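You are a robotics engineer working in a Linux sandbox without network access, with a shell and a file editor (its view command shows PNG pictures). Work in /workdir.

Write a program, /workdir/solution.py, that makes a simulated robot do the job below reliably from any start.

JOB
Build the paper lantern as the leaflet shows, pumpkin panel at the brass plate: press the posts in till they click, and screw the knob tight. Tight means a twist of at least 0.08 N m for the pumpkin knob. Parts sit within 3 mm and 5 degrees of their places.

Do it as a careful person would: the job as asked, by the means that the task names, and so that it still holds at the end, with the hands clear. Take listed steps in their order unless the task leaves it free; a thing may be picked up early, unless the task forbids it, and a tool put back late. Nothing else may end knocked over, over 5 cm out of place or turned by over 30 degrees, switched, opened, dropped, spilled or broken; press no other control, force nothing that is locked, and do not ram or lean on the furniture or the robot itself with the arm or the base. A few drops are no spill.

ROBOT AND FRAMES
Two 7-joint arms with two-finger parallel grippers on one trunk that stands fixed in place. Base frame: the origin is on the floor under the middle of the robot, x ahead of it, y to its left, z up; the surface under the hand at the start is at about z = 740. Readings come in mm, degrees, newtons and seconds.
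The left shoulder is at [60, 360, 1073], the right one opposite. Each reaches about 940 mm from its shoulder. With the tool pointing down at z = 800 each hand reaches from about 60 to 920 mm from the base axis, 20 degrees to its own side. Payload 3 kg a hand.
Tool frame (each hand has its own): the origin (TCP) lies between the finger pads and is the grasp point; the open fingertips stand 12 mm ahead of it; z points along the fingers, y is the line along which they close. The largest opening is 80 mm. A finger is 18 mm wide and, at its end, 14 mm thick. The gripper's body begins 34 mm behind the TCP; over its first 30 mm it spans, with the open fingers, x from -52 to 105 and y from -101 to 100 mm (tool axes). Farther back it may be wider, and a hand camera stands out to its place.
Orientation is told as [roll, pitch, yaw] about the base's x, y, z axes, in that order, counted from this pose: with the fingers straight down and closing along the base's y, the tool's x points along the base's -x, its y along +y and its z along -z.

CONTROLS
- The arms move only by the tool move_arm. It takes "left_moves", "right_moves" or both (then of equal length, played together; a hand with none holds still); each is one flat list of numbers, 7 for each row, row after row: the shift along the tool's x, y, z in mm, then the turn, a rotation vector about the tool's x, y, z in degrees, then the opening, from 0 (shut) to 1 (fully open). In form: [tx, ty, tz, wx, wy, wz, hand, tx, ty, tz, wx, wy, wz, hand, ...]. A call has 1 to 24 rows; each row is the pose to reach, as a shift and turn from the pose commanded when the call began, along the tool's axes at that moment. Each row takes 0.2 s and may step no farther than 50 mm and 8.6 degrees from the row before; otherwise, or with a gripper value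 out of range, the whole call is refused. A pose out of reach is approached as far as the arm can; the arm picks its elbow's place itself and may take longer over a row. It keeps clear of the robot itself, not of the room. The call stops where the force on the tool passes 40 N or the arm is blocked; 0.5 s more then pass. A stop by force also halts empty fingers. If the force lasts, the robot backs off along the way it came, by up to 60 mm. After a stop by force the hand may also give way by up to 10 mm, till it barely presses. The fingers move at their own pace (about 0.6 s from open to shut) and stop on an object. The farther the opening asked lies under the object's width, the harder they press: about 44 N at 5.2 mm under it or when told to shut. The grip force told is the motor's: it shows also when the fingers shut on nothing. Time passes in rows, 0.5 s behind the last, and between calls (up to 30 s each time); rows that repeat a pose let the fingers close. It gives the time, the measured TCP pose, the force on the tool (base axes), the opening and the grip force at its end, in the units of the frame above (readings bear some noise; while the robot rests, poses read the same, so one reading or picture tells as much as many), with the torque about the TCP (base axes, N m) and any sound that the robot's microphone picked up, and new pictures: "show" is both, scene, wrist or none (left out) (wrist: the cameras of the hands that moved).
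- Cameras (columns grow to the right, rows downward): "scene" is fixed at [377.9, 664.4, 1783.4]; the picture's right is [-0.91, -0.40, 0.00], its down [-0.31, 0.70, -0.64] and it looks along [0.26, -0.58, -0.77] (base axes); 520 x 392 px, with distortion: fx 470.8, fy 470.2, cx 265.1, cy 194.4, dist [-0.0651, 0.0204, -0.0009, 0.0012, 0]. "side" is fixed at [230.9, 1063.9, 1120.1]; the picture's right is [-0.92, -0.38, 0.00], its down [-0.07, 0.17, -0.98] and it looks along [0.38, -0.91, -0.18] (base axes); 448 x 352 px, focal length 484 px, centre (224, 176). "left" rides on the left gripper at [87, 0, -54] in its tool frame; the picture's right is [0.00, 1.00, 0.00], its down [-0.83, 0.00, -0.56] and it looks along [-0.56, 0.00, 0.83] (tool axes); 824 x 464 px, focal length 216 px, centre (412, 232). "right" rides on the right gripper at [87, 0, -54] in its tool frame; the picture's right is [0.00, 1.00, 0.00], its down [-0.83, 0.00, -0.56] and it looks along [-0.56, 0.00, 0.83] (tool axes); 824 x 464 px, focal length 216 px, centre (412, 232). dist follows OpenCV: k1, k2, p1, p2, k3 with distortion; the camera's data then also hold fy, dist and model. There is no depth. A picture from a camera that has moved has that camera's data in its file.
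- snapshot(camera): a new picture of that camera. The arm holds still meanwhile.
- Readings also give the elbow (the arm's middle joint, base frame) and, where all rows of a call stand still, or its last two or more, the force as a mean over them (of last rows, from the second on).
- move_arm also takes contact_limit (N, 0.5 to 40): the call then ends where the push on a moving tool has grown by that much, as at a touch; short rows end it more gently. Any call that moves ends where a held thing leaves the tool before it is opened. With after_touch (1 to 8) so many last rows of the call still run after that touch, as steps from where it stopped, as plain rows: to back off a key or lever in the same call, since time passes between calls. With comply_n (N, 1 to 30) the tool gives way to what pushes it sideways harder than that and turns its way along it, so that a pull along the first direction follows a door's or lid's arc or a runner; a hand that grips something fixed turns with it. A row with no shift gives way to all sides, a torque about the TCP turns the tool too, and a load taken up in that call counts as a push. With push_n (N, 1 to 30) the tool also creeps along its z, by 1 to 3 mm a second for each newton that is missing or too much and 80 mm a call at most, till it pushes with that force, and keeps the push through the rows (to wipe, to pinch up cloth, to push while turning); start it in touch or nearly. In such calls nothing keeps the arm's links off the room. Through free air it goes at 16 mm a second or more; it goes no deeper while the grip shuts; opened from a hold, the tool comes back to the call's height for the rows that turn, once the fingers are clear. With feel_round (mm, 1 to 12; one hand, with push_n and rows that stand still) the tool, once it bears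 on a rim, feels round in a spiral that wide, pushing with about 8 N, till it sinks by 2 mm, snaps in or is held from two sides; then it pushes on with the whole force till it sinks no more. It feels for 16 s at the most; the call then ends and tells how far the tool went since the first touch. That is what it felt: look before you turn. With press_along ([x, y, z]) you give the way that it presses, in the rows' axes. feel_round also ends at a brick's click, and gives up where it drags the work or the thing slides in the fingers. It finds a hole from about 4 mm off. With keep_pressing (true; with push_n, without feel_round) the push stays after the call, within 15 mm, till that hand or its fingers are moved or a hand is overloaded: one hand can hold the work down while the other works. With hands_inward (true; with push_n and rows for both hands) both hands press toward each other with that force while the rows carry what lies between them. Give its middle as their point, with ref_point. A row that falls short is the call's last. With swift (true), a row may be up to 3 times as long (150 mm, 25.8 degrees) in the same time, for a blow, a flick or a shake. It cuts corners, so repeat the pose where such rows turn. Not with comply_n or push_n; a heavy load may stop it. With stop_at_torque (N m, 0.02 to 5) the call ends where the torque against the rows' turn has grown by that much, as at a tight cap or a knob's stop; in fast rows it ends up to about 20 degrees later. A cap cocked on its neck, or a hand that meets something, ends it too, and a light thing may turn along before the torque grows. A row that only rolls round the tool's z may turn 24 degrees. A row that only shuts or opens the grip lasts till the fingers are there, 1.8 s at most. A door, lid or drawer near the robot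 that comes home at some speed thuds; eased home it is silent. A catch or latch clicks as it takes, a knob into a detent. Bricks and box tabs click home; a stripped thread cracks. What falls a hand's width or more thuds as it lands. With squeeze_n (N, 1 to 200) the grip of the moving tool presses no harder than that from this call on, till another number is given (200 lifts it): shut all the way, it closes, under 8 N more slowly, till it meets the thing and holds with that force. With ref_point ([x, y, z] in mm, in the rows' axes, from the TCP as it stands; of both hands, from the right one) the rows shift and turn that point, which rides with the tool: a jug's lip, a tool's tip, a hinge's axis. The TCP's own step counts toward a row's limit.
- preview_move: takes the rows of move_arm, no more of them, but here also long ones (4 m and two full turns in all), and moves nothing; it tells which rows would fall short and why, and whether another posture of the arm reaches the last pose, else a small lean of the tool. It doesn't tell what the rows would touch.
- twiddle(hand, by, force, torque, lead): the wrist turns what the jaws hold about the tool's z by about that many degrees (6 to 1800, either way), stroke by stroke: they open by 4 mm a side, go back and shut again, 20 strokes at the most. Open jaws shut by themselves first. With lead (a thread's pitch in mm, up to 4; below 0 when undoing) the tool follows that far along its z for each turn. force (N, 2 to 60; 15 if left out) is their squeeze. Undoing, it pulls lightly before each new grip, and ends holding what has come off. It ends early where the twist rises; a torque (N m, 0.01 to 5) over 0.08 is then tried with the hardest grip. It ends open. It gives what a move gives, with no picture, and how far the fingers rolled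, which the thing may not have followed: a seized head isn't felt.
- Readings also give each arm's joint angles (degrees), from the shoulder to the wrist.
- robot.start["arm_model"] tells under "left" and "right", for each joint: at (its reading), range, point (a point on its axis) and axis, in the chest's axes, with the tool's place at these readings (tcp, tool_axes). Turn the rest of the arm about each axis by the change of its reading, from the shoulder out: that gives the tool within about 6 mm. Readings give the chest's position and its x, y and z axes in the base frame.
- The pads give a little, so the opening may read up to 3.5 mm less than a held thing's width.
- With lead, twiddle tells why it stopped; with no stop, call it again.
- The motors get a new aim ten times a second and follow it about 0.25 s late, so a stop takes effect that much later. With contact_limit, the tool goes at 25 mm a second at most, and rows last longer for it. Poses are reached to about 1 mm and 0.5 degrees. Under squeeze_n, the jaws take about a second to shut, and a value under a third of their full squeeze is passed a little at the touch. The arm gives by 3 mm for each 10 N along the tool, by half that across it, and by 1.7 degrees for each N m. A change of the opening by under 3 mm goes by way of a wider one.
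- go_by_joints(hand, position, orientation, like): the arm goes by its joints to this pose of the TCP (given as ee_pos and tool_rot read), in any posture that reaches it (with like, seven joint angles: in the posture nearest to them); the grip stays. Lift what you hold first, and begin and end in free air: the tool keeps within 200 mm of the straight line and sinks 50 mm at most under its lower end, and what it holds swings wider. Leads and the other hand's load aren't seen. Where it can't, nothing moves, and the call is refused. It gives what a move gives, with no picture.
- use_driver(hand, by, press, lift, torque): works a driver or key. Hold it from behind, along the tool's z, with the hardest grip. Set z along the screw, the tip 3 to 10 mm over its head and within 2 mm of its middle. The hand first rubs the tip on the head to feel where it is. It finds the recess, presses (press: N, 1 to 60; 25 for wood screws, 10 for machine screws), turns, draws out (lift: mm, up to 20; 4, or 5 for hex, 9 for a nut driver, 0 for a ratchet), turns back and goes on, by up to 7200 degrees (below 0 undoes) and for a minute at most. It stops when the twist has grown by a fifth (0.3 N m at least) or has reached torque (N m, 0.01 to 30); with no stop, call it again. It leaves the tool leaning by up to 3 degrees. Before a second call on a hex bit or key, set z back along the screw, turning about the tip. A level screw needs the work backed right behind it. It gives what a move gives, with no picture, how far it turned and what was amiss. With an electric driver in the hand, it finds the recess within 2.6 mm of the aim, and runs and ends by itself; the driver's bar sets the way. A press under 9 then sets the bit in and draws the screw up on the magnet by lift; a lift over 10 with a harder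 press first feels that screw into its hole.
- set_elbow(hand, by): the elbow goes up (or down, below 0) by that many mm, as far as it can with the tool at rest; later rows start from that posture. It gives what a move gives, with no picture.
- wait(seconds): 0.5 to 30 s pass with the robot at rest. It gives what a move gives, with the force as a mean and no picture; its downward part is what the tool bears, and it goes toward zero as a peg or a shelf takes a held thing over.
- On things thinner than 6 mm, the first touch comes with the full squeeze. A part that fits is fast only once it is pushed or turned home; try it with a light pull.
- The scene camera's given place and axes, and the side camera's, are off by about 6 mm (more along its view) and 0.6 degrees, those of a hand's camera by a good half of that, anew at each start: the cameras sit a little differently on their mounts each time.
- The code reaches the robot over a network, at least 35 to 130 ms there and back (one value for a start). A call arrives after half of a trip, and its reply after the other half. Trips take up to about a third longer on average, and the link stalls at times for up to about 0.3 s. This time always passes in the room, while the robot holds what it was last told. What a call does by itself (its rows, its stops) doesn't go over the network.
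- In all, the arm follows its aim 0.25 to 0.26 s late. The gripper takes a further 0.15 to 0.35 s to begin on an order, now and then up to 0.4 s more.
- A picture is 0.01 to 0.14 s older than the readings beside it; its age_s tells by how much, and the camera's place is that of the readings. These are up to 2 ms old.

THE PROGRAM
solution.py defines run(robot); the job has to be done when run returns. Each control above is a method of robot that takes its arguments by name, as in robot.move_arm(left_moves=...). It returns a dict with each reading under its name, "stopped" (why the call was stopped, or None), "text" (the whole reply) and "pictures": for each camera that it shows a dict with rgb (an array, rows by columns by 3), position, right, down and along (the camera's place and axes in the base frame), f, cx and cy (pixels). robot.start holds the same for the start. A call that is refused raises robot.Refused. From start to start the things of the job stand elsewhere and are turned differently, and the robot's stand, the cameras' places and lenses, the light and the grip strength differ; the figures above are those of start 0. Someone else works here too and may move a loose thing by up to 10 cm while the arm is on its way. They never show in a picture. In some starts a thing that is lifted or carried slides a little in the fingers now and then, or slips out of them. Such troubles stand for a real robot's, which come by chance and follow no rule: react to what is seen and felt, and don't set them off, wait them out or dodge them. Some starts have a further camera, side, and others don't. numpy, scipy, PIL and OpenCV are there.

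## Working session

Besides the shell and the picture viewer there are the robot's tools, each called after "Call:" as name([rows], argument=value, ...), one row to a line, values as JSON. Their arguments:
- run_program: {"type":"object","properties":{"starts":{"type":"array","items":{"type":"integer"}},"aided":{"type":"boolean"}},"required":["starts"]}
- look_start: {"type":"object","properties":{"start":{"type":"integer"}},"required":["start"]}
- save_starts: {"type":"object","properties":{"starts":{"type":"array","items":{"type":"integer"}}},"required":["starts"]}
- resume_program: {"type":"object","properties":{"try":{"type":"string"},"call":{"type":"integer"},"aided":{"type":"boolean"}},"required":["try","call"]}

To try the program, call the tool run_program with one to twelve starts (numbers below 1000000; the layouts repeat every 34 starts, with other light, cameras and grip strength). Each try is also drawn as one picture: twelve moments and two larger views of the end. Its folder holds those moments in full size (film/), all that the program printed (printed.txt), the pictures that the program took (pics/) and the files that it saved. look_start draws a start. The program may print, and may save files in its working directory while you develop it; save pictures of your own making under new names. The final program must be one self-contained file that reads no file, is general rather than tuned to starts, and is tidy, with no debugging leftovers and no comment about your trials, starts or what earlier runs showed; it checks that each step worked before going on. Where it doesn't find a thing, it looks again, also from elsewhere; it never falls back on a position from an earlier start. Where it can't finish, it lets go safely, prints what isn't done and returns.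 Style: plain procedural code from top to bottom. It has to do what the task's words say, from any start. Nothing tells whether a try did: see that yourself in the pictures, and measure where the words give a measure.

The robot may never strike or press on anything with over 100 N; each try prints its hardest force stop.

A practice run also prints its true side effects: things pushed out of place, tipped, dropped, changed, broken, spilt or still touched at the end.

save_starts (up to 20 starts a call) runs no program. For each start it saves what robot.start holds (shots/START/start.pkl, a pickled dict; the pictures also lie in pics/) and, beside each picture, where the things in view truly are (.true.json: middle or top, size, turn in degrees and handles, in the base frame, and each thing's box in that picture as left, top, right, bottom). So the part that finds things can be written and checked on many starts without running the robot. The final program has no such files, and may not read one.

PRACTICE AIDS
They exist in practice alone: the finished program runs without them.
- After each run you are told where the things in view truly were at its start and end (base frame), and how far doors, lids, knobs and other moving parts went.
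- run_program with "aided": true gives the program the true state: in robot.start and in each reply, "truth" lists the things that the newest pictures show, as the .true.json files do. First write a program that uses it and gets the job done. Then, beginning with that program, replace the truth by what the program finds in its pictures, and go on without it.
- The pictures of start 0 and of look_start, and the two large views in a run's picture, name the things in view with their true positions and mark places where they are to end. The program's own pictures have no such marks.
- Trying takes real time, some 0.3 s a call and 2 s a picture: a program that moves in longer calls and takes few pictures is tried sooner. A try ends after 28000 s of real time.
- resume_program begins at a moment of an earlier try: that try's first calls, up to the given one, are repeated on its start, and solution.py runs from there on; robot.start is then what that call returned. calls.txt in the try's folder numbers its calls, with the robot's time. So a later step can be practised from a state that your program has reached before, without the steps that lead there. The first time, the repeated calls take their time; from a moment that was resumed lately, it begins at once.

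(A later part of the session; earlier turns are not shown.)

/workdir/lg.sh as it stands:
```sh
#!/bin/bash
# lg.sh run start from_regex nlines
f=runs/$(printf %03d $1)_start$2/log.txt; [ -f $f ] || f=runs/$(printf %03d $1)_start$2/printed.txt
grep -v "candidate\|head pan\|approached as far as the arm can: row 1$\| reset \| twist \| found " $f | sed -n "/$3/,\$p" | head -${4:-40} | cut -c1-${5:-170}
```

View /workdir/runs/019_start47/film.png

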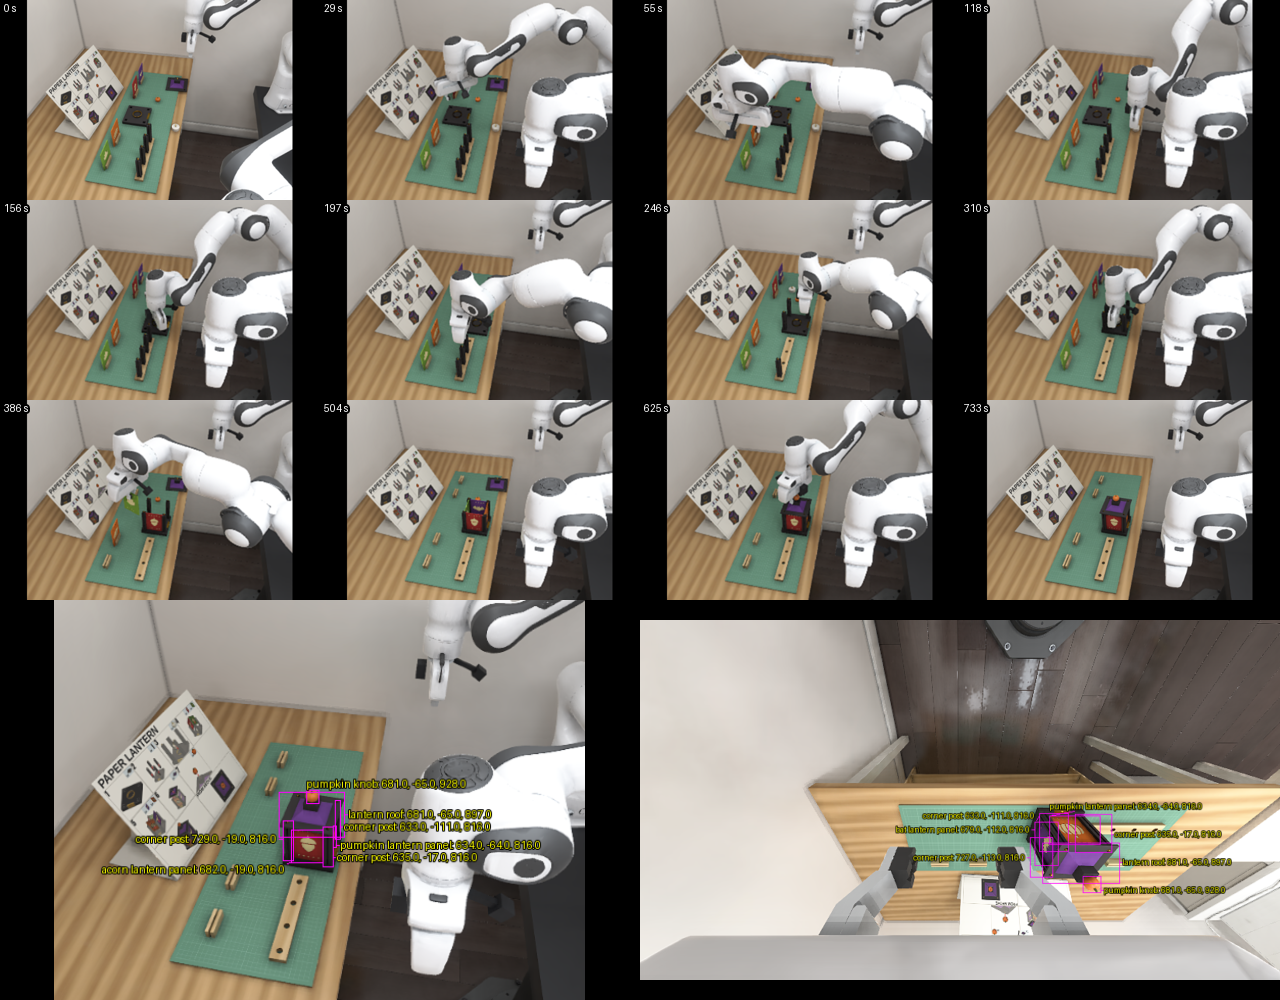

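View /workdir/start0/pics/000_scene.png

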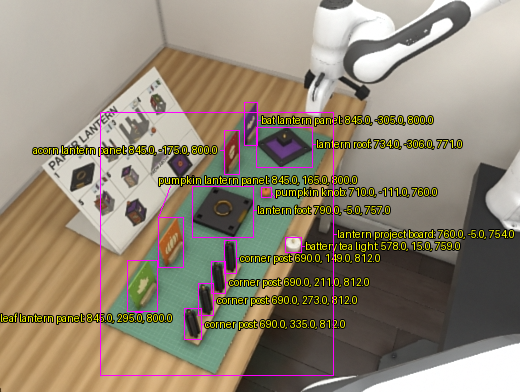

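```bash
cd /workdir; grep -c " felt " runs/019_*/log.txt; grep -h " felt " runs/019_*/log.txt | cut -c1-120 | head -30; grep -h "heard" runs/019_*/log.txt | sort | uniq -c; for d in runs/019_start*; do echo $d $(grep -c "heard: snap" $d/log.txt) $(grep " twist " $d/log.txt | tail -1 | cut -c1-100); done; df -h /workdir | tail -1
```

```text
runs/019_start30/log.txt:0
runs/019_start31/log.txt:1
runs/019_start32/log.txt:3
runs/019_start33/log.txt:3
runs/019_start35/log.txt:1
runs/019_start37/log.txt:1
runs/019_start38/log.txt:2
runs/019_start39/log.txt:0
runs/019_start40/log.txt:1
runs/019_start41/log.txt:2
runs/019_start42/log.txt:0
runs/019_start47/log.txt:1
468s c277 p73 felt <0.2 1.6 60.9|0.3 -0.1 0.2> [ 0.4 -0.2  0. ]
331s c199 p55 felt <0.2 0.3 59.8|-0.1 0.0 -0.2> [-1.  -0.4 -0.7]
386s c226 p61 felt <-0.4 -0.2 31.7|-0.0 -0.0 -0.0> [ 0.5  0.2 -0.1]
476s c278 p73 felt <-1.3 0.9 61.0|0.1 0.4 -0.3> [ 1.  -0.2  0.2]
398s c236 p63 felt <-1.4 -0.4 60.2|0.4 -0.8 -0.4> [-0.6 -0.5 -0.1]
447s c263 p69 felt <0.4 -0.0 62.1|0.2 0.2 0.5> [ 0.4 -0.2  0.6]
499s c291 p75 felt <0.0 1.6 61.2|0.8 -0.6 0.4> [-0.6 -0.7  0.6]
372s c224 p61 felt <0.5 -0.2 33.7|-0.1 0.1 0.1> [ 0.  -0.1  0.9]
534s c325 p91 felt <-0.5 1.2 60.6|0.2 0.0 0.4> [ 0.6  0.1 -0.1]
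448s c255 p68 felt <0.2 0.4 64.5|-0.1 -0.6 0.4> [ 0.7 -0.4 -0.3]
500s c281 p74 felt <0.3 0.6 32.9|0.0 0.0 0.1> [-0.5  0.3 -0.1]
496s c299 p80 felt <-0.1 -0.1 60.4|-0.1 0.4 0.2> [ 0.4 -0.1 -0.6]
353s c206 p58 felt <-0.7 -1.1 59.9|-0.4 0.9 0.7> [0.5 0.6 0. ]
410s c233 p64 felt <0.2 -0.7 33.1|-0.1 -0.1 -0.0> [ 1.   0.  -0.3]
404s c246 p66 felt <0.2 -0.3 60.0|-0.2 0.7 0.1> [0.6 0.1 0.1]
     48       >> heard: snap
      1 159s c86 p23 lowered post 1 -0.15 <0.1 -0.2 0.1|-0.1 -0.1 -0.1> [-3.5  2.9 10.7] [0.11 0.21 0.01] heard: snap
      1 160s c86 p23 lowered post 1 -0.25 <-0.7 0.2 0.4|0.1 0.1 -0.0> [-3.3  2.1 11.1] [0.15 0.15 0.09] heard: snap
      1 163s c86 p23 lowered post 1 -0.09 <-0.2 -0.6 0.1|-0.0 -0.0 0.0> [-3.2  1.4 12.6] [0.05 0.14 0.01] heard: snap
      1 164s c86 p23 lowered post 1 0.02 <-0.7 -0.5 0.1|-0.0 0.0 -0.1> [-3.2  2.4 10.7] [0.03 0.17 0.03] heard: snap
      1 165s c87 p23 lowered post 1 -0.01 <-0.5 -0.9 0.1|-0.1 -0.2 -0.1> [-3.5  2.9 12.5] [ 0.08  0.13 -0.01] heard: snap
      1 166s c85 p23 lowered post 1 0.15 <-0.3 1.0 -0.1|-0.1 0.0 0.2> [-1.9  2.5 10.7] [0.01 0.25 0.01] heard: snap
      1 166s c86 p23 lowered post 1 -0.21 <0.4 -0.2 0.2|0.0 -0.2 -0.1> [-3.   2.5 12.7] [ 0.01  0.12 -0.05] heard: snap
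      1 170s c85 p23 lowered post 1 0.32 <-0.4 -0.3 -0.3|-0.0 -0.1 -0.0> [-1.7  3.2 11.9] [ 0.14  0.19 -0.04] heard: snap
      1 186s c104 p29 lowered post 1 -0.14 <0.3 -0.5 0.1|-0.2 -0.1 -0.1> [-2.4  2.5 12.6] [0.03 0.13 0.  ] heard: snap
      1 187s c103 p28 lowered post 1 -0.07 <-0.9 -0.2 0.2|-0.0 -0.0 0.1> [-3.   1.5 10.1] [ 0.18  0.16 -0.01] heard: snap
      1 188s c103 p28 lowered post 1 -0.05 <-0.4 -0.4 0.1|0.1 0.1 0.1> [-3.1  3.  10.7] [0.17 0.14 0.  ] heard: snap
      1 188s c108 p29 lowered post 2 -0.04 <-1.6 0.8 0.0|0.2 -0.2 -0.1> [-2.4  1.1 10.3] [ 0.09  0.17 -0.01] heard: snap
      1 191s c108 p29 lowered post 2 0.01 <-0.3 0.3 -0.0|0.1 -0.0 -0.0> [-3.7  2.4 12.4] [ 0.09  0.08 -0.07] heard: snap
      1 192s c108 p29 lowered post 2 -0.33 <-0.5 -0.0 0.3|0.0 0.1 -0.1> [-3.3 -0.3 11.9] [0.02 0.25 0.  ] heard: snap
      1 194s c108 p29 lowered post 2 0.14 <0.2 0.0 -0.1|0.1 -0.0 -0.2> [-1.8  1.2 12.3] [ 0.08  0.21 -0.02] heard: snap
      1 197s c109 p29 lowered post 2 0.14 <-1.0 -0.3 -0.1|-0.1 0.0 -0.0> [-4.1  1.4 10.8] [ 0.03  0.14 -0.05] heard: snap
      1 198s c103 p29 lowered post 1 -0.01 <0.4 -0.5 -0.0|-0.0 -0.0 0.1> [-2.2  2.2 10.7] [ 0.12  0.15 -0.01] heard: snap
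      1 198s c107 p29 lowered post 2 -0.10 <-0.3 -0.2 0.1|0.1 0.1 0.2> [-3.8  2.4 13.3] [ 0.22  0.17 -0.06] heard: snap
      1 198s c108 p29 lowered post 2 -0.00 <0.3 0.3 0.0|0.1 -0.2 -0.1> [-1.8  0.7 10.6] [0.05 0.13 0.01] heard: snap
      1 200s c107 p29 lowered post 2 0.33 <-0.8 0.0 -0.3|-0.0 0.1 -0.1> [-1.   2.8 10.9] [ 0.07  0.19 -0.05] heard: snap
      1 215s c126 p35 lowered post 2 -0.04 <-0.4 -0.1 0.0|-0.0 -0.1 -0.1> [-4.1  3.6 12.6] [ 0.09  0.04 -0.03] heard: snap
      1 217s c125 p34 lowered post 2 0.15 <-0.1 -0.2 -0.2|0.1 -0.1 -0.1> [-4.1  2.8 11.4] [ 0.11  0.1  -0.05] heard: snap
      1 218s c125 p34 lowered post 2 -0.06 <0.1 -0.0 0.1|-0.1 0.0 -0.2> [-3.   2.2  9.6] [-0.06  0.17  0.02] heard: snap
      1 218s c129 p35 lowered post 3 -0.12 <-0.4 0.1 0.1|-0.0 0.0 -0.1> [0.1 0.  0. ] [-0.03 -0.02  0.  ] heard: snap
      1 221s c130 p35 lowered post 3 -0.08 <0.1 -0.1 0.1|0.0 0.1 0.0> [-5.4  2.6 13.7] [0.07 0.1  0.03] heard: snap
      1 222s c130 p35 lowered post 3 0.02 <0.0 -0.4 -0.0|-0.1 -0.2 0.0> [-6.8  1.7 12.2] [0.06 0.13 0.05] heard: snap
      1 226s c130 p35 lowered post 3 -0.10 <0.0 -0.2 0.1|-0.0 -0.2 0.1> [-0.5  3.2 11.9] [ 0.16  0.12 -0.03] heard: snap
      1 227s c131 p35 lowered post 3 0.09 <0.4 -0.4 -0.1|0.1 0.1 -0.0> [-4.5  3.5 13. ] [0.11 0.12 0.  ] heard: snap
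      1 228s c129 p35 lowered post 3 -0.11 <-0.4 -0.3 0.1|-0.0 0.2 0.1> [-4.   4.3 13.6] [ 0.14  0.22 -0.01] heard: snap
      1 230s c125 p35 lowered post 2 0.17 <-0.2 0.1 -0.2|0.0 -0.2 -0.1> [-2.1 -0.8 12.3] [-0.04  0.14  0.  ] heard: snap
      1 231s c129 p35 lowered post 3 0.02 <-0.7 -0.4 -0.0|0.1 0.1 -0.0> [-3.7  3.5 12.8] [0.13 0.14 0.05] heard: snap
      1 231s c130 p35 lowered post 3 0.10 <0.2 0.2 -0.1|-0.1 -0.1 -0.0> [-3.6  2.9 10.7] [0.08 0.09 0.03] heard: snap
      1 244s c148 p41 lowered post 3 -0.12 <-0.3 -0.1 0.1|-0.0 -0.0 -0.0> [-3.3  2.5 12.5] [0.08 0.13 0.03] heard: snap
      1 246s c147 p40 lowered post 3 0.09 <-0.0 -0.1 -0.1|0.1 -0.2 -0.1> [-3.2  0.7 11.4] [0.05 0.12 0.  ] heard: snap
      1 250s c151 p41 lowered post 4 -0.10 <-0.3 -0.2 0.1|-0.1 -0.2 0.1> [-4.2  4.3 13.8] [0.07 0.11 0.  ] heard: snap
      1 251s c152 p41 lowered post 4 0.05 <-0.5 -0.2 -0.1|-0.1 -0.2 -0.1> [-6.8  3.1 13.6] [ 0.08 -0.01 -0.04] heard: snap
      1 254s c152 p41 lowered post 4 0.02 <-0.5 0.4 -0.0|-0.0 -0.1 -0.0> [-6.9  3.7 14.3] [ 0.04  0.11 -0.05] heard: snap
      1 255s c155 p43 lowered post 3 -0.06 <1.0 0.9 0.1|0.1 -0.2 0.1> [ 0.3 -0.6 11.8] [ 0.11  0.07 -0.02] heard: snap
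      1 257s c152 p41 lowered post 4 0.07 <0.5 0.1 -0.1|-0.1 -0.1 0.1> [-4.1  1.9 14. ] [ 0.09  0.12 -0.03] heard: snap
      1 258s c150 p41 lowered post 4 0.16 <-0.2 0.0 -0.2|0.1 -0.1 -0.1> [-0.4  0.2  0.5] [-0.06 -0.02 -0.05] heard: snap
      1 262s c147 p41 lowered post 3 0.29 <-0.0 -0.6 -0.3|0.1 -0.1 -0.2> [-5.   3.9 13. ] [0.15 0.05 0.05] heard: snap
      1 262s c151 p41 lowered post 4 0.28 <-0.7 -0.1 -0.3|-0.1 -0.1 -0.2> [-1.7  1.4 12.2] [0.03 0.13 0.03] heard: snap
      1 266s c161 p44 lowered post 4 0.20 <0.4 -0.3 -0.2|0.0 -0.1 0.2> [-5.4  2.8 13.4] [ 0.13  0.01 -0.06] heard: snap
      1 272s c159 p44 lowered post 4 -0.11 <-0.6 -0.5 0.1|0.2 -0.0 0.0> [-3.   1.6 12.6] [ 0.16  0.16 -0.04] heard: snap
      1 274s c170 p47 lowered post 4 -0.08 <-0.3 -0.0 0.1|-0.0 -0.1 -0.3> [-5.1  4.  13.5] [ 0.08  0.08 -0.01] heard: snap
      1 276s c169 p46 lowered post 4 -0.13 <-0.1 -0.5 0.1|-0.0 0.0 -0.2> [-5.7  5.6 14.2] [ 0.09  0.04 -0.01] heard: snap
      1 285s c177 p49 lowered post 4 -0.10 <0.0 0.6 0.1|-0.2 0.0 -0.0> [-2.6  3.7 11.6] [0.   0.18 0.  ] heard: snap
      1 294s c169 p47 lowered post 4 0.15 <0.0 -0.3 -0.1|0.1 0.1 -0.2> [-3.9  3.5 12.7] [ 0.09  0.13 -0.04] heard: snap
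runs/019_start30 8 694s c409 p98 twist [-0.07 0.08 0.21] [ 0. -0.5 7.5] 27.4 <721.6 12.1 929.8|-3.6 179.5 0.0>
runs/019_start31 8 724s c415 p97 twist [-0.02 0.03 0.26] [-1.2 0.3 8.8] 27.9 <683.2 -67.7 929.4|3.3 179.4 0.3>
runs/019_start32 8 728s c419 p97 twist [-0.05 0. 0.33] [-0.1 0.7 6.3] 27.4 <723.2 3.7 929.3|18.3 178.6 0.2>
runs/019_start33 8 738s c426 p99 twist [-0.04 -0.01 0.26] [ 1.1 -0.1 7.7] 27.2 <684.0 -63.1 929.7|1.7 179.5 0.1>
runs/019_start35 8 695s c410 p97 twist [-0.09 0.06 0.19] [ 1. -0.4 5.5] 27.2 <688.3 75.9 929.6|3.8 -180.0 -0.0>
runs/019_start37 8 773s c459 p115 twist [-0.03 -0.02 0.19] [-0.2 0.7 7.9] 27.2 <679.1 -73.2 929.6|6.9 179.6 -0.0>
runs/019_start38 8 738s c416 p98 twist [-0.06 0.05 0.36] [-0.4 0.9 5.7] 27.4 <725.8 6.7 929.5|3.5 179.8 0.5>
runs/019_start39 8 737s c413 p98 twist [ 0.01 -0.03 0.3 ] [-1.3 -0.8 6.8] 27.5 <712.3 -13.5 929.5|-0.3 179.7 0.5>
runs/019_start40 8 730s c433 p104 twist [-0.02 0.02 0.3 ] [ 0.2 -2. 7. ] 27.6 <683.5 -56.5 929.7|7.7 179.6 0.1>
runs/019_start41 8 740s c418 p100 twist [-0.06 0.03 0.27] [-1. -0.6 7.4] 27.4 <723.2 8.0 929.8|-1.3 179.4 0.2>
runs/019_start42 8 773s c440 p107 twist [-0.04 0.02 0.2 ] [-2.9 -0.8 6.3] 27.4 <722.3 14.4 929.6|-0.3 179.8 0.3>
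runs/019_start47 8 723s c433 p103 twist [-0.08 0.04 0.26] [-1.9 -2.1 6.8] 27.7 <682.1 -65.3 929.6|23.6 178.1 0.2>
/dev/vda        252G  7.7G   74G  10% /
```

Call:
run_program(starts=[1001,1002,1003,1004,1005,1006,1007,1008,1009,1010,1011,1012], aided=false)

```text
start 1001: the program ran to its end; ended at 834 s after 465 calls; force stops 0; side effects: none; picture: runs/020_start1001/film.png
truly, at the start (base frame, mm): battery tea light middle [550.0, -363.0, 762.0], turned -170.0 degrees; pumpkin lantern panel middle [795.0, 115.0, 800.0], turned -90.0 degrees; bat lantern panel middle [795.0, -355.0, 800.0], turned -90.0 degrees; leaf lantern panel middle [795.0, 245.0, 800.0], turned -90.0 degrees; acorn lantern panel middle [795.0, -225.0, 800.0], turned -90.0 degrees; lantern roof middle [691.0, -348.0, 771.0], turned 97.0 degrees; corner post middle [640.0, 285.0, 812.0], turned -90.0 degrees; corner post middle [640.0, 223.0, 812.0], turned -90.0 degrees; corner post middle [640.0, 161.0, 812.0], turned -90.0 degrees; corner post middle [640.0, 99.0, 812.0], turned -90.0 degrees; pumpkin knob middle [697.0, -177.0, 760.0], turned 104.0 degrees; lantern project board middle [710.0, -55.0, 754.0], turned -90.0 degrees; lantern foot middle [740.0, -55.0, 757.0], turned -90.0 degrees; lantern leaflet middle [996.0, -56.0, 873.0], turned -87.0 degrees
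truly, at the end (base frame, mm): battery tea light middle [701.0, -32.0, 780.0], turned -170.0 degrees; pumpkin lantern panel middle [654.0, -34.0, 816.0], turned -89.0 degrees; bat lantern panel middle [701.0, -79.0, 816.0], turned 1.0 degrees; leaf lantern panel middle [747.0, -32.0, 816.0], turned 91.0 degrees; acorn lantern panel middle [699.0, 15.0, 816.0], turned -179.0 degrees; lantern roof middle [700.0, -32.0, 897.0], turned 90.0 degrees; corner post middle [653.0, 14.0, 816.0], turned -89.0 degrees; corner post middle [654.0, -80.0, 816.0], turned -89.0 degrees; corner post middle [747.0, 15.0, 816.0], turned -89.0 degrees; corner post middle [748.0, -79.0, 816.0], turned -89.0 degrees; pumpkin knob middle [700.0, -32.0, 928.0], turned 136.0 degrees
The lantern is built, and its knob is tight.
c136 p39 MISS post 3; c144 p42 MISS post 3; c246 p70 SLID leaf panel
real 2099 cpu 197 calls 465

start 1002: the program ran to its end; ended at 770 s after 448 calls; force stops 0; side effects: none; picture: runs/020_start1002/film.png
truly, at the start (base frame, mm): battery tea light middle [613.0, 36.0, 764.0], turned 60.0 degrees; pumpkin lantern panel middle [845.0, 165.0, 800.0], turned -90.0 degrees; bat lantern panel middle [845.0, -305.0, 800.0], turned -90.0 degrees; leaf lantern panel middle [845.0, 295.0, 800.0], turned -90.0 degrees; acorn lantern panel middle [845.0, -175.0, 800.0], turned -90.0 degrees; lantern roof middle [737.0, -309.0, 771.0], turned -153.0 degrees; corner post middle [690.0, 335.0, 812.0], turned -90.0 degrees; corner post middle [690.0, 273.0, 812.0], turned -90.0 degrees; corner post middle [690.0, 211.0, 812.0], turned -90.0 degrees; corner post middle [690.0, 149.0, 812.0], turned -90.0 degrees; pumpkin knob middle [764.0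, -111.0, 760.0], turned -20.0 degrees
truly, at the end (base frame, mm): battery tea light middle [722.0, 13.0, 780.0], turned 43.0 degrees; pumpkin lantern panel middle [675.0, 13.0, 816.0], turned -91.0 degrees; bat lantern panel middle [722.0, -34.0, 816.0], turned -1.0 degrees; leaf lantern panel middle [769.0, 11.0, 816.0], turned 89.0 degrees; acorn lantern panel middle [723.0, 60.0, 816.0], turned 179.0 degrees; lantern roof middle [723.0, 13.0, 897.0], turned 178.0 degrees; corner post middle [676.0, 60.0, 816.0], turned -91.0 degrees; corner post middle [675.0, -34.0, 816.0], turned -91.0 degrees; corner post middle [770.0, 59.0, 816.0], turned -91.0 degrees; corner post middle [769.0, -35.0, 816.0], turned -91.0 degrees; pumpkin knob middle [723.0, 13.0, 928.0], turned 61.0 degrees
The lantern is built, and its knob is tight.

real 2065 cpu 178 calls 448

start 1003: the program ran to its end; ended at 437 s after 264 calls; force stops 0; side effects: none; picture: runs/020_start1003/film.png
truly, at the start (base frame, mm): battery tea light middle [643.0, -104.0, 764.0], turned -88.0 degrees; pumpkin lantern panel middle [795.0, 115.0, 800.0], turned -90.0 degrees; bat lantern panel middle [795.0, -355.0, 800.0], turned -90.0 degrees; leaf lantern panel middle [795.0, 245.0, 800.0], turned -90.0 degrees; acorn lantern panel middle [795.0, -225.0, 800.0], turned -90.0 degrees; lantern roof middle [622.0, -420.0, 771.0], turned -65.0 degrees; corner post middle [640.0, 285.0, 812.0], turned -90.0 degrees; corner post middle [640.0, 223.0, 812.0], turned -90.0 degrees; corner post middle [640.0, 161.0, 812.0], turned -90.0 degrees; corner post middle [640.0, 99.0, 812.0], turned -90.0 degrees; pumpkin knob middle [693.0, -186.0, 760.0], turned -105.0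 degrees; lantern project board middle [710.0, -55.0, 754.0], turned -90.0 degrees; lantern foot middle [740.0, -55.0, 757.0], turned -90.0 degrees
truly, at the end (base frame, mm): battery tea light middle [699.0, -34.0, 780.0], turned -84.0 degrees; pumpkin lantern panel middle [795.0, 115.0, 800.0], turned -90.0 degrees; bat lantern panel middle [795.0, -355.0, 800.0], turned -90.0 degrees; leaf lantern panel middle [795.0, 245.0, 800.0], turned -90.0 degrees; acorn lantern panel middle [769.0, -142.0, 756.0], turned 13.0 degrees; lantern roof middle [622.0, -420.0, 771.0], turned -65.0 degrees; corner post middle [651.0, 13.0, 816.0], turned -90.0 degrees; corner post middle [652.0, -81.0, 816.0], turned -90.0 degrees; corner post middle [745.0, 14.0, 816.0], turned -90.0 degrees; corner post middle [746.0, -80.0, 816.0], turned -90.0 degrees; pumpkin knob middle [693.0, -186.0, 760.0], turned -105.0 degrees
Stopped: the acorn panel is not to be found. Not done: acorn panel, leaf panel, bat panel, pumpkin panel, roof, knob.
c209 p57 LOST acorn panel
real 1370 cpu 160 calls 264

start 1004: the program ran to its end; ended at 777 s after 445 calls; force stops 0; side effects: none; picture: runs/020_start1004/film.png
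truly, at the start (base frame, mm): battery tea light middle [577.0, -49.0, 764.0], turned 152.0 degrees; pumpkin lantern panel middle [795.0, 65.0, 800.0], turned -90.0 degrees; bat lantern panel middle [795.0, -405.0, 800.0], turned -90.0 degrees; leaf lantern panel middle [795.0, 195.0, 800.0], turned -90.0 degrees; acorn lantern panel middle [795.0, -275.0, 800.0], turned -90.0 degrees; lantern roof middle [672.0, -415.0, 771.0], turned -38.0 degrees; corner post middle [640.0, 235.0, 812.0], turned -90.0 degrees; corner post middle [640.0, 173.0, 812.0], turned -90.0 degrees; corner post middle [640.0, 111.0, 812.0], turned -90.0 degrees; corner post middle [640.0, 49.0, 812.0], turned -90.0 degrees; pumpkin knob middle [696.0, -275.0, 760.0], turned -112.0 degrees; lantern project board middle [710.0, -105.0, 754.0], turned -90.0 degrees; lantern foot middle [740.0, -105.0, 757.0], turned -90.0 degrees
truly, at the end (base frame, mm): battery tea light middle [677.0, -75.0, 780.0], turned 136.0 degrees; pumpkin lantern panel middle [630.0, -76.0, 816.0], turned -90.0 degrees; bat lantern panel middle [678.0, -123.0, 816.0], turned -1.0 degrees; leaf lantern panel middle [724.0, -76.0, 816.0], turned 90.0 degrees; acorn lantern panel middle [678.0, -28.0, 816.0], turned 180.0 degrees; lantern roof middle [677.0, -75.0, 897.0], turned -2.0 degrees; corner post middle [631.0, -28.0, 816.0], turned -90.0 degrees; corner post middle [630.0, -122.0, 816.0], turned -90.0 degrees; corner post middle [725.0, -29.0, 816.0], turned -90.0 degrees; corner post middle [724.0, -123.0, 816.0], turned -91.0 degrees; pumpkin knob middle [677.0, -75.0, 928.0], turned 40.0 degrees
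The lantern is built, and its knob is tight.

real 2031 cpu 186 calls 445

start 1005: the program ran to its end; ended at 711 s after 418 calls; force stops 0; side effects: none; picture: runs/020_start1005/film.png
truly, at the start (base frame, mm): battery tea light middle [539.0, 150.0, 759.0], turned 42.0 degrees; pumpkin lantern panel middle [795.0, 165.0, 800.0], turned -90.0 degrees; bat lantern panel middle [795.0, -305.0, 800.0], turned -90.0 degrees; leaf lantern panel middle [795.0, 295.0, 800.0], turned -90.0 degrees; acorn lantern panel middle [795.0, -175.0, 800.0], turned -90.0 degrees; lantern roof middle [653.0, -319.0, 771.0], turned 26.0 degrees; corner post middle [640.0, 335.0, 812.0], turned -90.0 degrees; corner post middle [640.0, 273.0, 812.0], turned -90.0 degrees; corner post middle [640.0, 211.0, 812.0], turned -90.0 degrees; corner post middle [640.0, 149.0, 812.0], turned -90.0 degrees; pumpkin knob middle [756.0, -118.0, 760.0], turned 164.0 degrees; lantern foot middle [740.0, -5.0, 757.0], turned -90.0 degrees; lantern project board middle [710.0, -5.0, 754.0], turned -90.0 degrees; lantern leaflet middle [992.0, -108.0, 873.0], turned -86.0 degrees
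truly, at the end (base frame, mm): battery tea light middle [724.0, 5.0, 780.0], turned 43.0 degrees; pumpkin lantern panel middle [676.0, 4.0, 816.0], turned -90.0 degrees; bat lantern panel middle [723.0, -42.0, 816.0], turned 0.0 degrees; leaf lantern panel middle [771.0, 4.0, 816.0], turned 90.0 degrees; acorn lantern panel middle [723.0, 52.0, 816.0], turned -180.0 degrees; lantern roof middle [723.0, 5.0, 897.0], turned -1.0 degrees; corner post middle [676.0, 51.0, 816.0], turned -90.0 degrees; corner post middle [676.0, -42.0, 816.0], turned -90.0 degrees; corner post middle [770.0, 52.0, 816.0], turned -90.0 degrees; corner post middle [770.0, -42.0, 816.0], turned -90.0 degrees; pumpkin knob middle [723.0, 5.0, 928.0], turned -114.0 degrees
The lantern is built, and its knob is tight.

real 1938 cpu 173 calls 418

start 1006: the program ran to its end; ended at 764 s after 426 calls; force stops 0; side effects: none; picture: runs/020_start1006/film.png
truly, at the start (base frame, mm): battery tea light middle [588.0, -189.0, 764.0], turned -179.0 degrees; pumpkin lantern panel middle [795.0, 165.0, 800.0], turned -90.0 degrees; bat lantern panel middle [795.0, -305.0, 800.0], turned -90.0 degrees; leaf lantern panel middle [795.0, 295.0, 800.0], turned -90.0 degrees; acorn lantern panel middle [795.0, -175.0, 800.0], turned -90.0 degrees; lantern roof middle [655.0, -370.0, 771.0], turned 175.0 degrees; corner post middle [640.0, 335.0, 812.0], turned -90.0 degrees; corner post middle [640.0, 273.0, 812.0], turned -90.0 degrees; corner post middle [640.0, 211.0, 812.0], turned -90.0 degrees; corner post middle [640.0, 149.0, 812.0], turned -90.0 degrees; pumpkin knob middle [764.0, -260.0, 760.0], turned 178.0 degrees; lantern project board middle [710.0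, -5.0, 754.0], turned -90.0 degrees; lantern foot middle [740.0, -5.0, 757.0], turned -90.0 degrees
truly, at the end (base frame, mm): battery tea light middle [725.0, 8.0, 780.0], turned -179.0 degrees; pumpkin lantern panel middle [677.0, 8.0, 816.0], turned -90.0 degrees; bat lantern panel middle [724.0, -38.0, 816.0], turned 0.0 degrees; leaf lantern panel middle [771.0, 8.0, 816.0], turned 90.0 degrees; acorn lantern panel middle [725.0, 55.0, 816.0], turned 180.0 degrees; lantern roof middle [725.0, 9.0, 897.0], turned 179.0 degrees; corner post middle [678.0, 56.0, 816.0], turned -90.0 degrees; corner post middle [677.0, -38.0, 816.0], turned -90.0 degrees; corner post middle [772.0, 55.0, 816.0], turned -90.0 degrees; corner post middle [771.0, -39.0, 816.0], turned -90.0 degrees; pumpkin knob middle [725.0, 9.0, 928.0], turned -26.0 degrees
The lantern is built, and its knob is tight.

real 2047 cpu 197 calls 426

start 1007: the program ran to its end; ended at 774 s after 454 calls; force stops 0; side effects: none; picture: runs/020_start1007/film.png
truly, at the start (base frame, mm): battery tea light middle [641.0, -47.0, 764.0], turned -166.0 degrees; pumpkin lantern panel middle [795.0, 115.0, 800.0], turned -90.0 degrees; bat lantern panel middle [795.0, -355.0, 800.0], turned -90.0 degrees; leaf lantern panel middle [795.0, 245.0, 800.0], turned -90.0 degrees; acorn lantern panel middle [795.0, -225.0, 800.0], turned -90.0 degrees; lantern roof middle [621.0, -431.0, 771.0], turned 7.0 degrees; corner post middle [640.0, 285.0, 812.0], turned -90.0 degrees; corner post middle [640.0, 223.0, 812.0], turned -90.0 degrees; corner post middle [640.0, 161.0, 812.0], turned -90.0 degrees; corner post middle [640.0, 99.0, 812.0], turned -90.0 degrees; pumpkin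 knob middle [691.0, -250.0, 760.0], turned 162.0 degrees; lantern project board middle [710.0, -55.0, 754.0], turned -90.0 degrees
truly, at the end (base frame, mm): battery tea light middle [696.0, -38.0, 780.0], turned -167.0 degrees; pumpkin lantern panel middle [649.0, -39.0, 816.0], turned -91.0 degrees; bat lantern panel middle [696.0, -85.0, 816.0], turned -1.0 degrees; leaf lantern panel middle [742.0, -40.0, 816.0], turned 90.0 degrees; acorn lantern panel middle [696.0, 8.0, 816.0], turned 179.0 degrees; lantern roof middle [696.0, -38.0, 897.0], turned -2.0 degrees; corner post middle [649.0, 9.0, 816.0], turned -91.0 degrees; corner post middle [648.0, -85.0, 816.0], turned -91.0 degrees; corner post middle [743.0, 8.0, 816.0], turned -91.0 degrees; corner post middle [742.0, -86.0, 816.0], turned -91.0 degrees; pumpkin knob middle [696.0, -38.0, 928.0], turned -44.0 degrees
The lantern is built, and its knob is tight.
c112 p31 MOVED post 2; c201 p57 MISS tea light
real 2045 cpu 197 calls 454

start 1008: the program ran to its end; ended at 755 s after 422 calls; force stops 0; side effects: none; picture: runs/020_start1008/film.png
truly, at the start (base frame, mm): battery tea light middle [858.0, -475.0, 764.0], turned -123.0 degrees; pumpkin lantern panel middle [795.0, 65.0, 800.0], turned -90.0 degrees; bat lantern panel middle [795.0, -405.0, 800.0], turned -90.0 degrees; leaf lantern panel middle [795.0, 195.0, 800.0], turned -90.0 degrees; acorn lantern panel middle [795.0, -275.0, 800.0], turned -90.0 degrees; lantern roof middle [664.0, -426.0, 771.0], turned 175.0 degrees; corner post middle [640.0, 235.0, 812.0], turned -90.0 degrees; corner post middle [640.0, 173.0, 812.0], turned -90.0 degrees; corner post middle [640.0, 111.0, 812.0],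 turned -90.0 degrees; corner post middle [640.0, 49.0, 812.0], turned -90.0 degrees; pumpkin knob middle [738.0, -292.0, 760.0], turned 171.0 degrees; lantern project board middle [710.0, -105.0, 754.0], turned -90.0 degrees; lantern foot middle [740.0, -105.0, 757.0], turned -90.0 degrees
truly, at the end (base frame, mm): battery tea light middle [680.0, -62.0, 780.0], turned 126.0 degrees; pumpkin lantern panel middle [633.0, -56.0, 816.0], turned -98.0 degrees; bat lantern panel middle [674.0, -108.0, 816.0], turned -8.0 degrees; leaf lantern panel middle [727.0, -68.0, 816.0], turned 83.0 degrees; acorn lantern panel middle [686.0, -15.0, 816.0], turned 172.0 degrees; lantern roof middle [680.0, -61.0, 897.0], turned 171.0 degrees; corner post middle [640.0, -9.0, 816.0], turned -97.0 degrees; corner post middle [627.0, -102.0, 816.0], turned -98.0 degrees; corner post middle [733.0, -21.0, 816.0], turned -97.0 degrees; corner post middle [720.0, -114.0, 816.0], turned -98.0 degrees; pumpkin knob middle [680.0, -61.0, 928.0], turned -44.0 degrees
The lantern is built, and its knob is tight.
c178 p50 SLID tea light
real 1960 cpu 181 calls 422

start 1009: the program ran to its end; ended at 776 s after 431 calls; force stops 0; side effects: none; picture: runs/020_start1009/film.png
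truly, at the start (base frame, mm): battery tea light middle [857.0, -277.0, 764.0], turned 180.0 degrees; pumpkin lantern panel middle [795.0, 165.0, 800.0], turned -90.0 degrees; bat lantern panel middle [795.0, -305.0, 800.0], turned -90.0 degrees; leaf lantern panel middle [795.0, 295.0, 800.0], turned -90.0 degrees; acorn lantern panel middle [795.0, -175.0, 800.0], turned -90.0 degrees; lantern roof middle [686.0, -279.0, 771.0], turned 165.0 degrees; corner post middle [640.0, 335.0, 812.0], turned -90.0 degrees; corner post middle [640.0, 273.0, 812.0], turned -90.0 degrees; corner post middle [640.0, 211.0, 812.0], turned -90.0 degrees; corner post middle [640.0, 149.0, 812.0], turned -90.0 degrees; pumpkin knob middle [665.0, -149.0, 760.0], turned 17.0 degrees; lantern project board middle [710.0, -5.0, 754.0], turned -90.0 degrees; lantern foot middle [740.0, -5.0, 757.0], turned -90.0 degrees; lantern leaflet middle [996.0, 3.0, 873.0], turned -93.0 degrees
truly, at the end (base frame, mm): battery tea light middle [717.0, 3.0, 780.0], turned 13.0 degrees; pumpkin lantern panel middle [670.0, 3.0, 816.0], turned -91.0 degrees; bat lantern panel middle [717.0, -44.0, 816.0], turned -1.0 degrees; leaf lantern panel middle [763.0, 3.0, 816.0], turned 89.0 degrees; acorn lantern panel middle [718.0, 50.0, 816.0], turned 179.0 degrees; lantern roof middle [717.0, 3.0, 897.0], turned 178.0 degrees; corner post middle [670.0, 51.0, 816.0], turned -91.0 degrees; corner post middle [669.0, -43.0, 816.0], turned -91.0 degrees; corner post middle [764.0, 50.0, 816.0], turned -91.0 degrees; corner post middle [763.0, -44.0, 816.0], turned -91.0 degrees; pumpkin knob middle [717.0, 3.0, 928.0], turned 128.0 degrees
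The lantern is built, and its knob is tight.
c62 p17 BLOCKED foot; c134 p38 SLID post 3
real 2079 cpu 203 calls 431

start 1010: the program ran to its end; ended at 757 s after 421 calls; force stops 0; side effects: none; picture: runs/020_start1010/film.png
truly, at the start (base frame, mm): battery tea light middle [733.0, -150.0, 764.0], turned 86.0 degrees; pumpkin lantern panel middle [795.0, 165.0, 800.0], turned -90.0 degrees; bat lantern panel middle [795.0, -305.0, 800.0], turned -90.0 degrees; leaf lantern panel middle [795.0, 295.0, 800.0], turned -90.0 degrees; acorn lantern panel middle [795.0, -175.0, 800.0], turned -90.0 degrees; lantern roof middle [627.0, -334.0, 771.0], turned 103.0 degrees; corner post middle [640.0, 335.0, 812.0], turned -90.0 degrees; corner post middle [640.0, 273.0, 812.0], turned -90.0 degrees; corner post middle [640.0, 211.0, 812.0], turned -90.0 degrees; corner post middle [640.0, 149.0, 812.0], turned -90.0 degrees; pumpkin knob middle [737.0, -258.0, 760.0], turned -133.0 degrees; lantern project board middle [710.0, -5.0, 754.0], turned -90.0 degrees; lantern foot middle [740.0, -5.0, 757.0], turned -90.0 degrees
truly, at the end (base frame, mm): battery tea light middle [719.0, 3.0, 780.0], turned 77.0 degrees; pumpkin lantern panel middle [671.0, 8.0, 816.0], turned -96.0 degrees; bat lantern panel middle [713.0, -43.0, 816.0], turned -6.0 degrees; leaf lantern panel middle [765.0, -2.0, 816.0], turned 84.0 degrees; acorn lantern panel middle [724.0, 50.0, 816.0], turned 174.0 degrees; lantern roof middle [718.0, 3.0, 897.0], turned 82.0 degrees; corner post middle [677.0, 55.0, 816.0], turned -97.0 degrees; corner post middle [666.0, -38.0, 816.0], turned -97.0 degrees; corner post middle [770.0, 44.0, 816.0], turned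 -97.0 degrees; corner post middle [760.0, -49.0, 816.0], turned -97.0 degrees; pumpkin knob middle [718.0, 3.0, 928.0], turned 16.0 degrees
The lantern is built, and its knob is tight.
c148 p41 SLID post 4
real 2000 cpu 196 calls 421

start 1011: the program ran to its end; ended at 752 s after 420 calls; force stops 0; side effects: none; picture: runs/020_start1011/film.png
truly, at the start (base frame, mm): battery tea light middle [602.0, -168.0, 763.0], turned 53.0 degrees; pumpkin lantern panel middle [845.0, 115.0, 800.0], turned -90.0 degrees; bat lantern panel middle [845.0, -355.0, 800.0], turned -90.0 degrees; leaf lantern panel middle [845.0, 245.0, 800.0], turned -90.0 degrees; acorn lantern panel middle [845.0, -225.0, 800.0], turned -90.0 degrees; lantern roof middle [694.0, -427.0, 771.0], turned -61.0 degrees; corner post middle [690.0, 285.0, 812.0], turned -90.0 degrees; corner post middle [690.0, 223.0, 812.0], turned -90.0 degrees; corner post middle [690.0, 161.0, 812.0], turned -90.0 degrees; corner post middle [690.0, 99.0, 812.0], turned -90.0 degrees; pumpkin knob middle [797.0, -258.0, 760.0], turned -46.0 degrees; lantern project board middle [760.0, -55.0, 754.0], turned -90.0 degrees; lantern foot middle [790.0, -55.0, 757.0], turned -90.0 degrees
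truly, at the end (base frame, mm): battery tea light middle [713.0, -17.0, 780.0], turned 46.0 degrees; pumpkin lantern panel middle [667.0, -13.0, 816.0], turned -95.0 degrees; bat lantern panel middle [709.0, -64.0, 816.0], turned -5.0 degrees; leaf lantern panel middle [760.0, -21.0, 816.0], turned 85.0 degrees; acorn lantern panel middle [717.0, 31.0, 816.0], turned 175.0 degrees; lantern roof middle [714.0, -16.0, 897.0], turned -96.0 degrees; corner post middle [671.0, 35.0, 816.0], turned -95.0 degrees; corner post middle [662.0, -59.0, 816.0], turned -95.0 degrees; corner post middle [764.0, 26.0, 816.0], turned -95.0 degrees; corner post middle [756.0, -67.0, 816.0], turned -95.0 degrees; pumpkin knob middle [714.0, -16.0, 928.0], turned 106.0 degrees
The lantern is built, and its knob is tight.

real 1984 cpu 182 calls 420

start 1012: the program ran to its end; ended at 780 s after 452 calls; force stops 0; side effects: none; picture: runs/020_start1012/film.png
truly, at the start (base frame, mm): battery tea light middle [625.0, -6.0, 764.0], turned 62.0 degrees; pumpkin lantern panel middle [845.0, 115.0, 800.0], turned -90.0 degrees; bat lantern panel middle [845.0, -355.0, 800.0], turned -90.0 degrees; leaf lantern panel middle [845.0, 245.0, 800.0], turned -90.0 degrees; acorn lantern panel middle [845.0, -225.0, 800.0], turned -90.0 degrees; lantern roof middle [651.0, -407.0, 771.0], turned -167.0 degrees; corner post middle [690.0, 285.0, 812.0], turned -90.0 degrees; corner post middle [690.0, 223.0, 812.0], turned -90.0 degrees; corner post middle [690.0, 161.0, 812.0], turned -90.0 degrees; corner post middle [690.0, 99.0, 812.0], turned -90.0 degrees; pumpkin knob middle [778.0, -287.0, 760.0], turned 138.0 degrees; lantern project board middle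 [760.0, -55.0, 754.0], turned -90.0 degrees; lantern foot middle [790.0, -55.0, 757.0], turned -90.0 degrees
truly, at the end (base frame, mm): battery tea light middle [712.0, -8.0, 780.0], turned 55.0 degrees; pumpkin lantern panel middle [667.0, -3.0, 816.0], turned -97.0 degrees; bat lantern panel middle [707.0, -55.0, 816.0], turned -7.0 degrees; leaf lantern panel middle [760.0, -14.0, 816.0], turned 83.0 degrees; acorn lantern panel middle [719.0, 38.0, 816.0], turned 173.0 degrees; lantern roof middle [714.0, -8.0, 897.0], turned 173.0 degrees; corner post middle [672.0, 44.0, 816.0], turned -96.0 degrees; corner post middle [661.0, -49.0, 816.0], turned -97.0 degrees; corner post middle [765.0, 33.0, 816.0], turned -96.0 degrees; corner post middle [754.0, -60.0, 816.0], turned -97.0 degrees; pumpkin knob middle [714.0, -8.0, 928.0], turned -72.0 degrees
The lantern is built, and its knob is tight.
c196 p56 MISS tea light
real 2084 cpu 205 calls 452
```

```bash
cd /workdir; ./lg.sh 20 1003 "plan acorn" 30 200; tail -30 runs/020_start1003/calls.txt | cut -c1-150 | head -5; sed -n '200,212p' runs/020_start1003/calls.txt | cut -c1-220; echo; ./lg.sh 20 1007 "plan post 2" 14 200; ./lg.sh 20 1009 "plan foot" 14 200
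```

```text
333s c199 p54 plan acorn panel right -90 [ 794.75 -224.99  840.      0.     -0.18  -89.78] 0 0 9.00
338s c202 p55 measure acorn panel <795.6 -224.8 746.0|0.0 -0.1 -0.0> 0.99 0.79
340s c204 p56 measure acorn panel <795.2 -224.6 746.0|0.0 -0.0 -0.0> 0.99 0.88
342s c206 p57 measure acorn panel <795.1 -224.3 746.0|0.0 -0.0 -0.1> 0.70 0.86
345s c207 p57 closed acorn panel 2.4 <-0.3 -0.3 -0.3|0.2 -0.0 0.2>
      >> heard: thud
      >> stopped in row 19 (right hand): the held thing left the tool; the commanded pose is now the measured one
351s c209 p57 LOST acorn panel
235 388.5 s move_arm
236 388.6 s snapshot
237 391.9 s move_arm
238 392.8 s move_arm
239 392.9 s snapshot
200 336.8 s move_arm
201 337.6 s move_arm
202 337.8 s snapshot
203 339.8 s move_arm
204 339.9 s snapshot
205 342.3 s move_arm
206 342.5 s snapshot
207 344.7 s move_arm
208 346.3 s move_arm
209 350.7 s move_arm
210 350.8 s snapshot
211 353.0 s move_arm
212 355.8 s move_arm

191s c109 p30 plan post 2 left 0 [640.94  99.84 846.    -0.    -0.    -0.22] 0 0 4.00
194s c112 p31 measure post 2 <642.6 102.1 748.0|-0.0 -0.0 -0.3> 0.10 0.13
194s c112 p31 MOVED post 2
196s c113 p31 plan post 2 left 0 [639.7  160.85 846.     0.01  -0.08   0.81] 0 0 4.00
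198s c116 p32 measure post 2 <640.2 161.0 748.0|0.0 -0.2 0.4> 1.00 0.96
200s c118 p33 measure post 2 <639.6 161.1 748.0|0.1 -0.2 0.1> 0.97 0.96
202s c120 p34 measure post 2 <639.5 160.9 748.0|0.1 -0.3 -0.1> 1.00 0.94
205s c121 p34 closed post 2 17.7 <0.6 0.7 -0.5|0.0 -0.0 0.4>
210s c125 p35 held post 2 <-0.1 -0.0 0.3|-0.1 -0.0 0.0> 0.88
210s c125 p35 measure foot <692.8 -38.2 746.0|0.0 0.0 -0.1> 0.94 0.92
211s c127 p36 held post 2 <-0.1 -0.0 0.0|-0.0 -0.0 0.0> 0.98
211s c127 p36 measure foot <692.8 -38.0 746.0|0.0 0.0 -0.1> 0.93 0.93
      >> heard: snap
218s c130 p36 lowered post 2 -0.04 <-0.7 -0.6 0.0|0.1 0.1 0.1> [-4.1  2.2 11.6] [ 0.12  0.17 -0.08] heard: snap
74s c51 p14 plan foot right 0 [740.11  -4.85 775.4    0.     0.     0.12] 0 0 9.00
115s c57 p15 measure foot <739.1 -5.5 746.0|0.0 0.0 0.0> 0.94 0.74
122s c60 p16 measure foot <740.2 -5.0 746.0|0.0 0.0 -0.0> 0.98 0.76
124s c62 p17 measure foot <740.2 -5.1 746.0|0.0 0.0 -0.1> 0.99 0.80
124s c62 p17 BLOCKED foot
126s c63 p17 plan foot right 0 [740.21  -5.06 775.4    0.     0.    -0.07] 0 0 9.00
127s c65 p18 measure foot <740.0 -5.2 746.0|0.0 0.0 0.0> 0.93 0.75
134s c68 p19 measure foot <740.3 -5.1 746.0|0.0 0.0 -0.0> 0.98 0.76
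136s c70 p20 measure foot <740.4 -4.6 746.0|0.0 0.0 0.0> 0.75 0.79
139s c71 p20 closed foot 46.5 <-0.4 1.0 -0.3|0.1 -0.0 0.1>
144s c75 p21 measure foot <715.3 0.9 746.0|0.0 0.0 0.0> 0.93 0.76
144s c75 p21 plan post 1 left 0 [640.24 149.02 846.    -0.1   -7.99  -0.94] 0 0 4.00
154s c80 p22 measure post 1 <639.9 148.7 748.0|-0.1 0.1 -0.0> 1.00 0.98
156s c82 p23 measure post 1 <639.6 149.3 748.0|-0.1 -0.0 -0.0> 1.00 0.95
```

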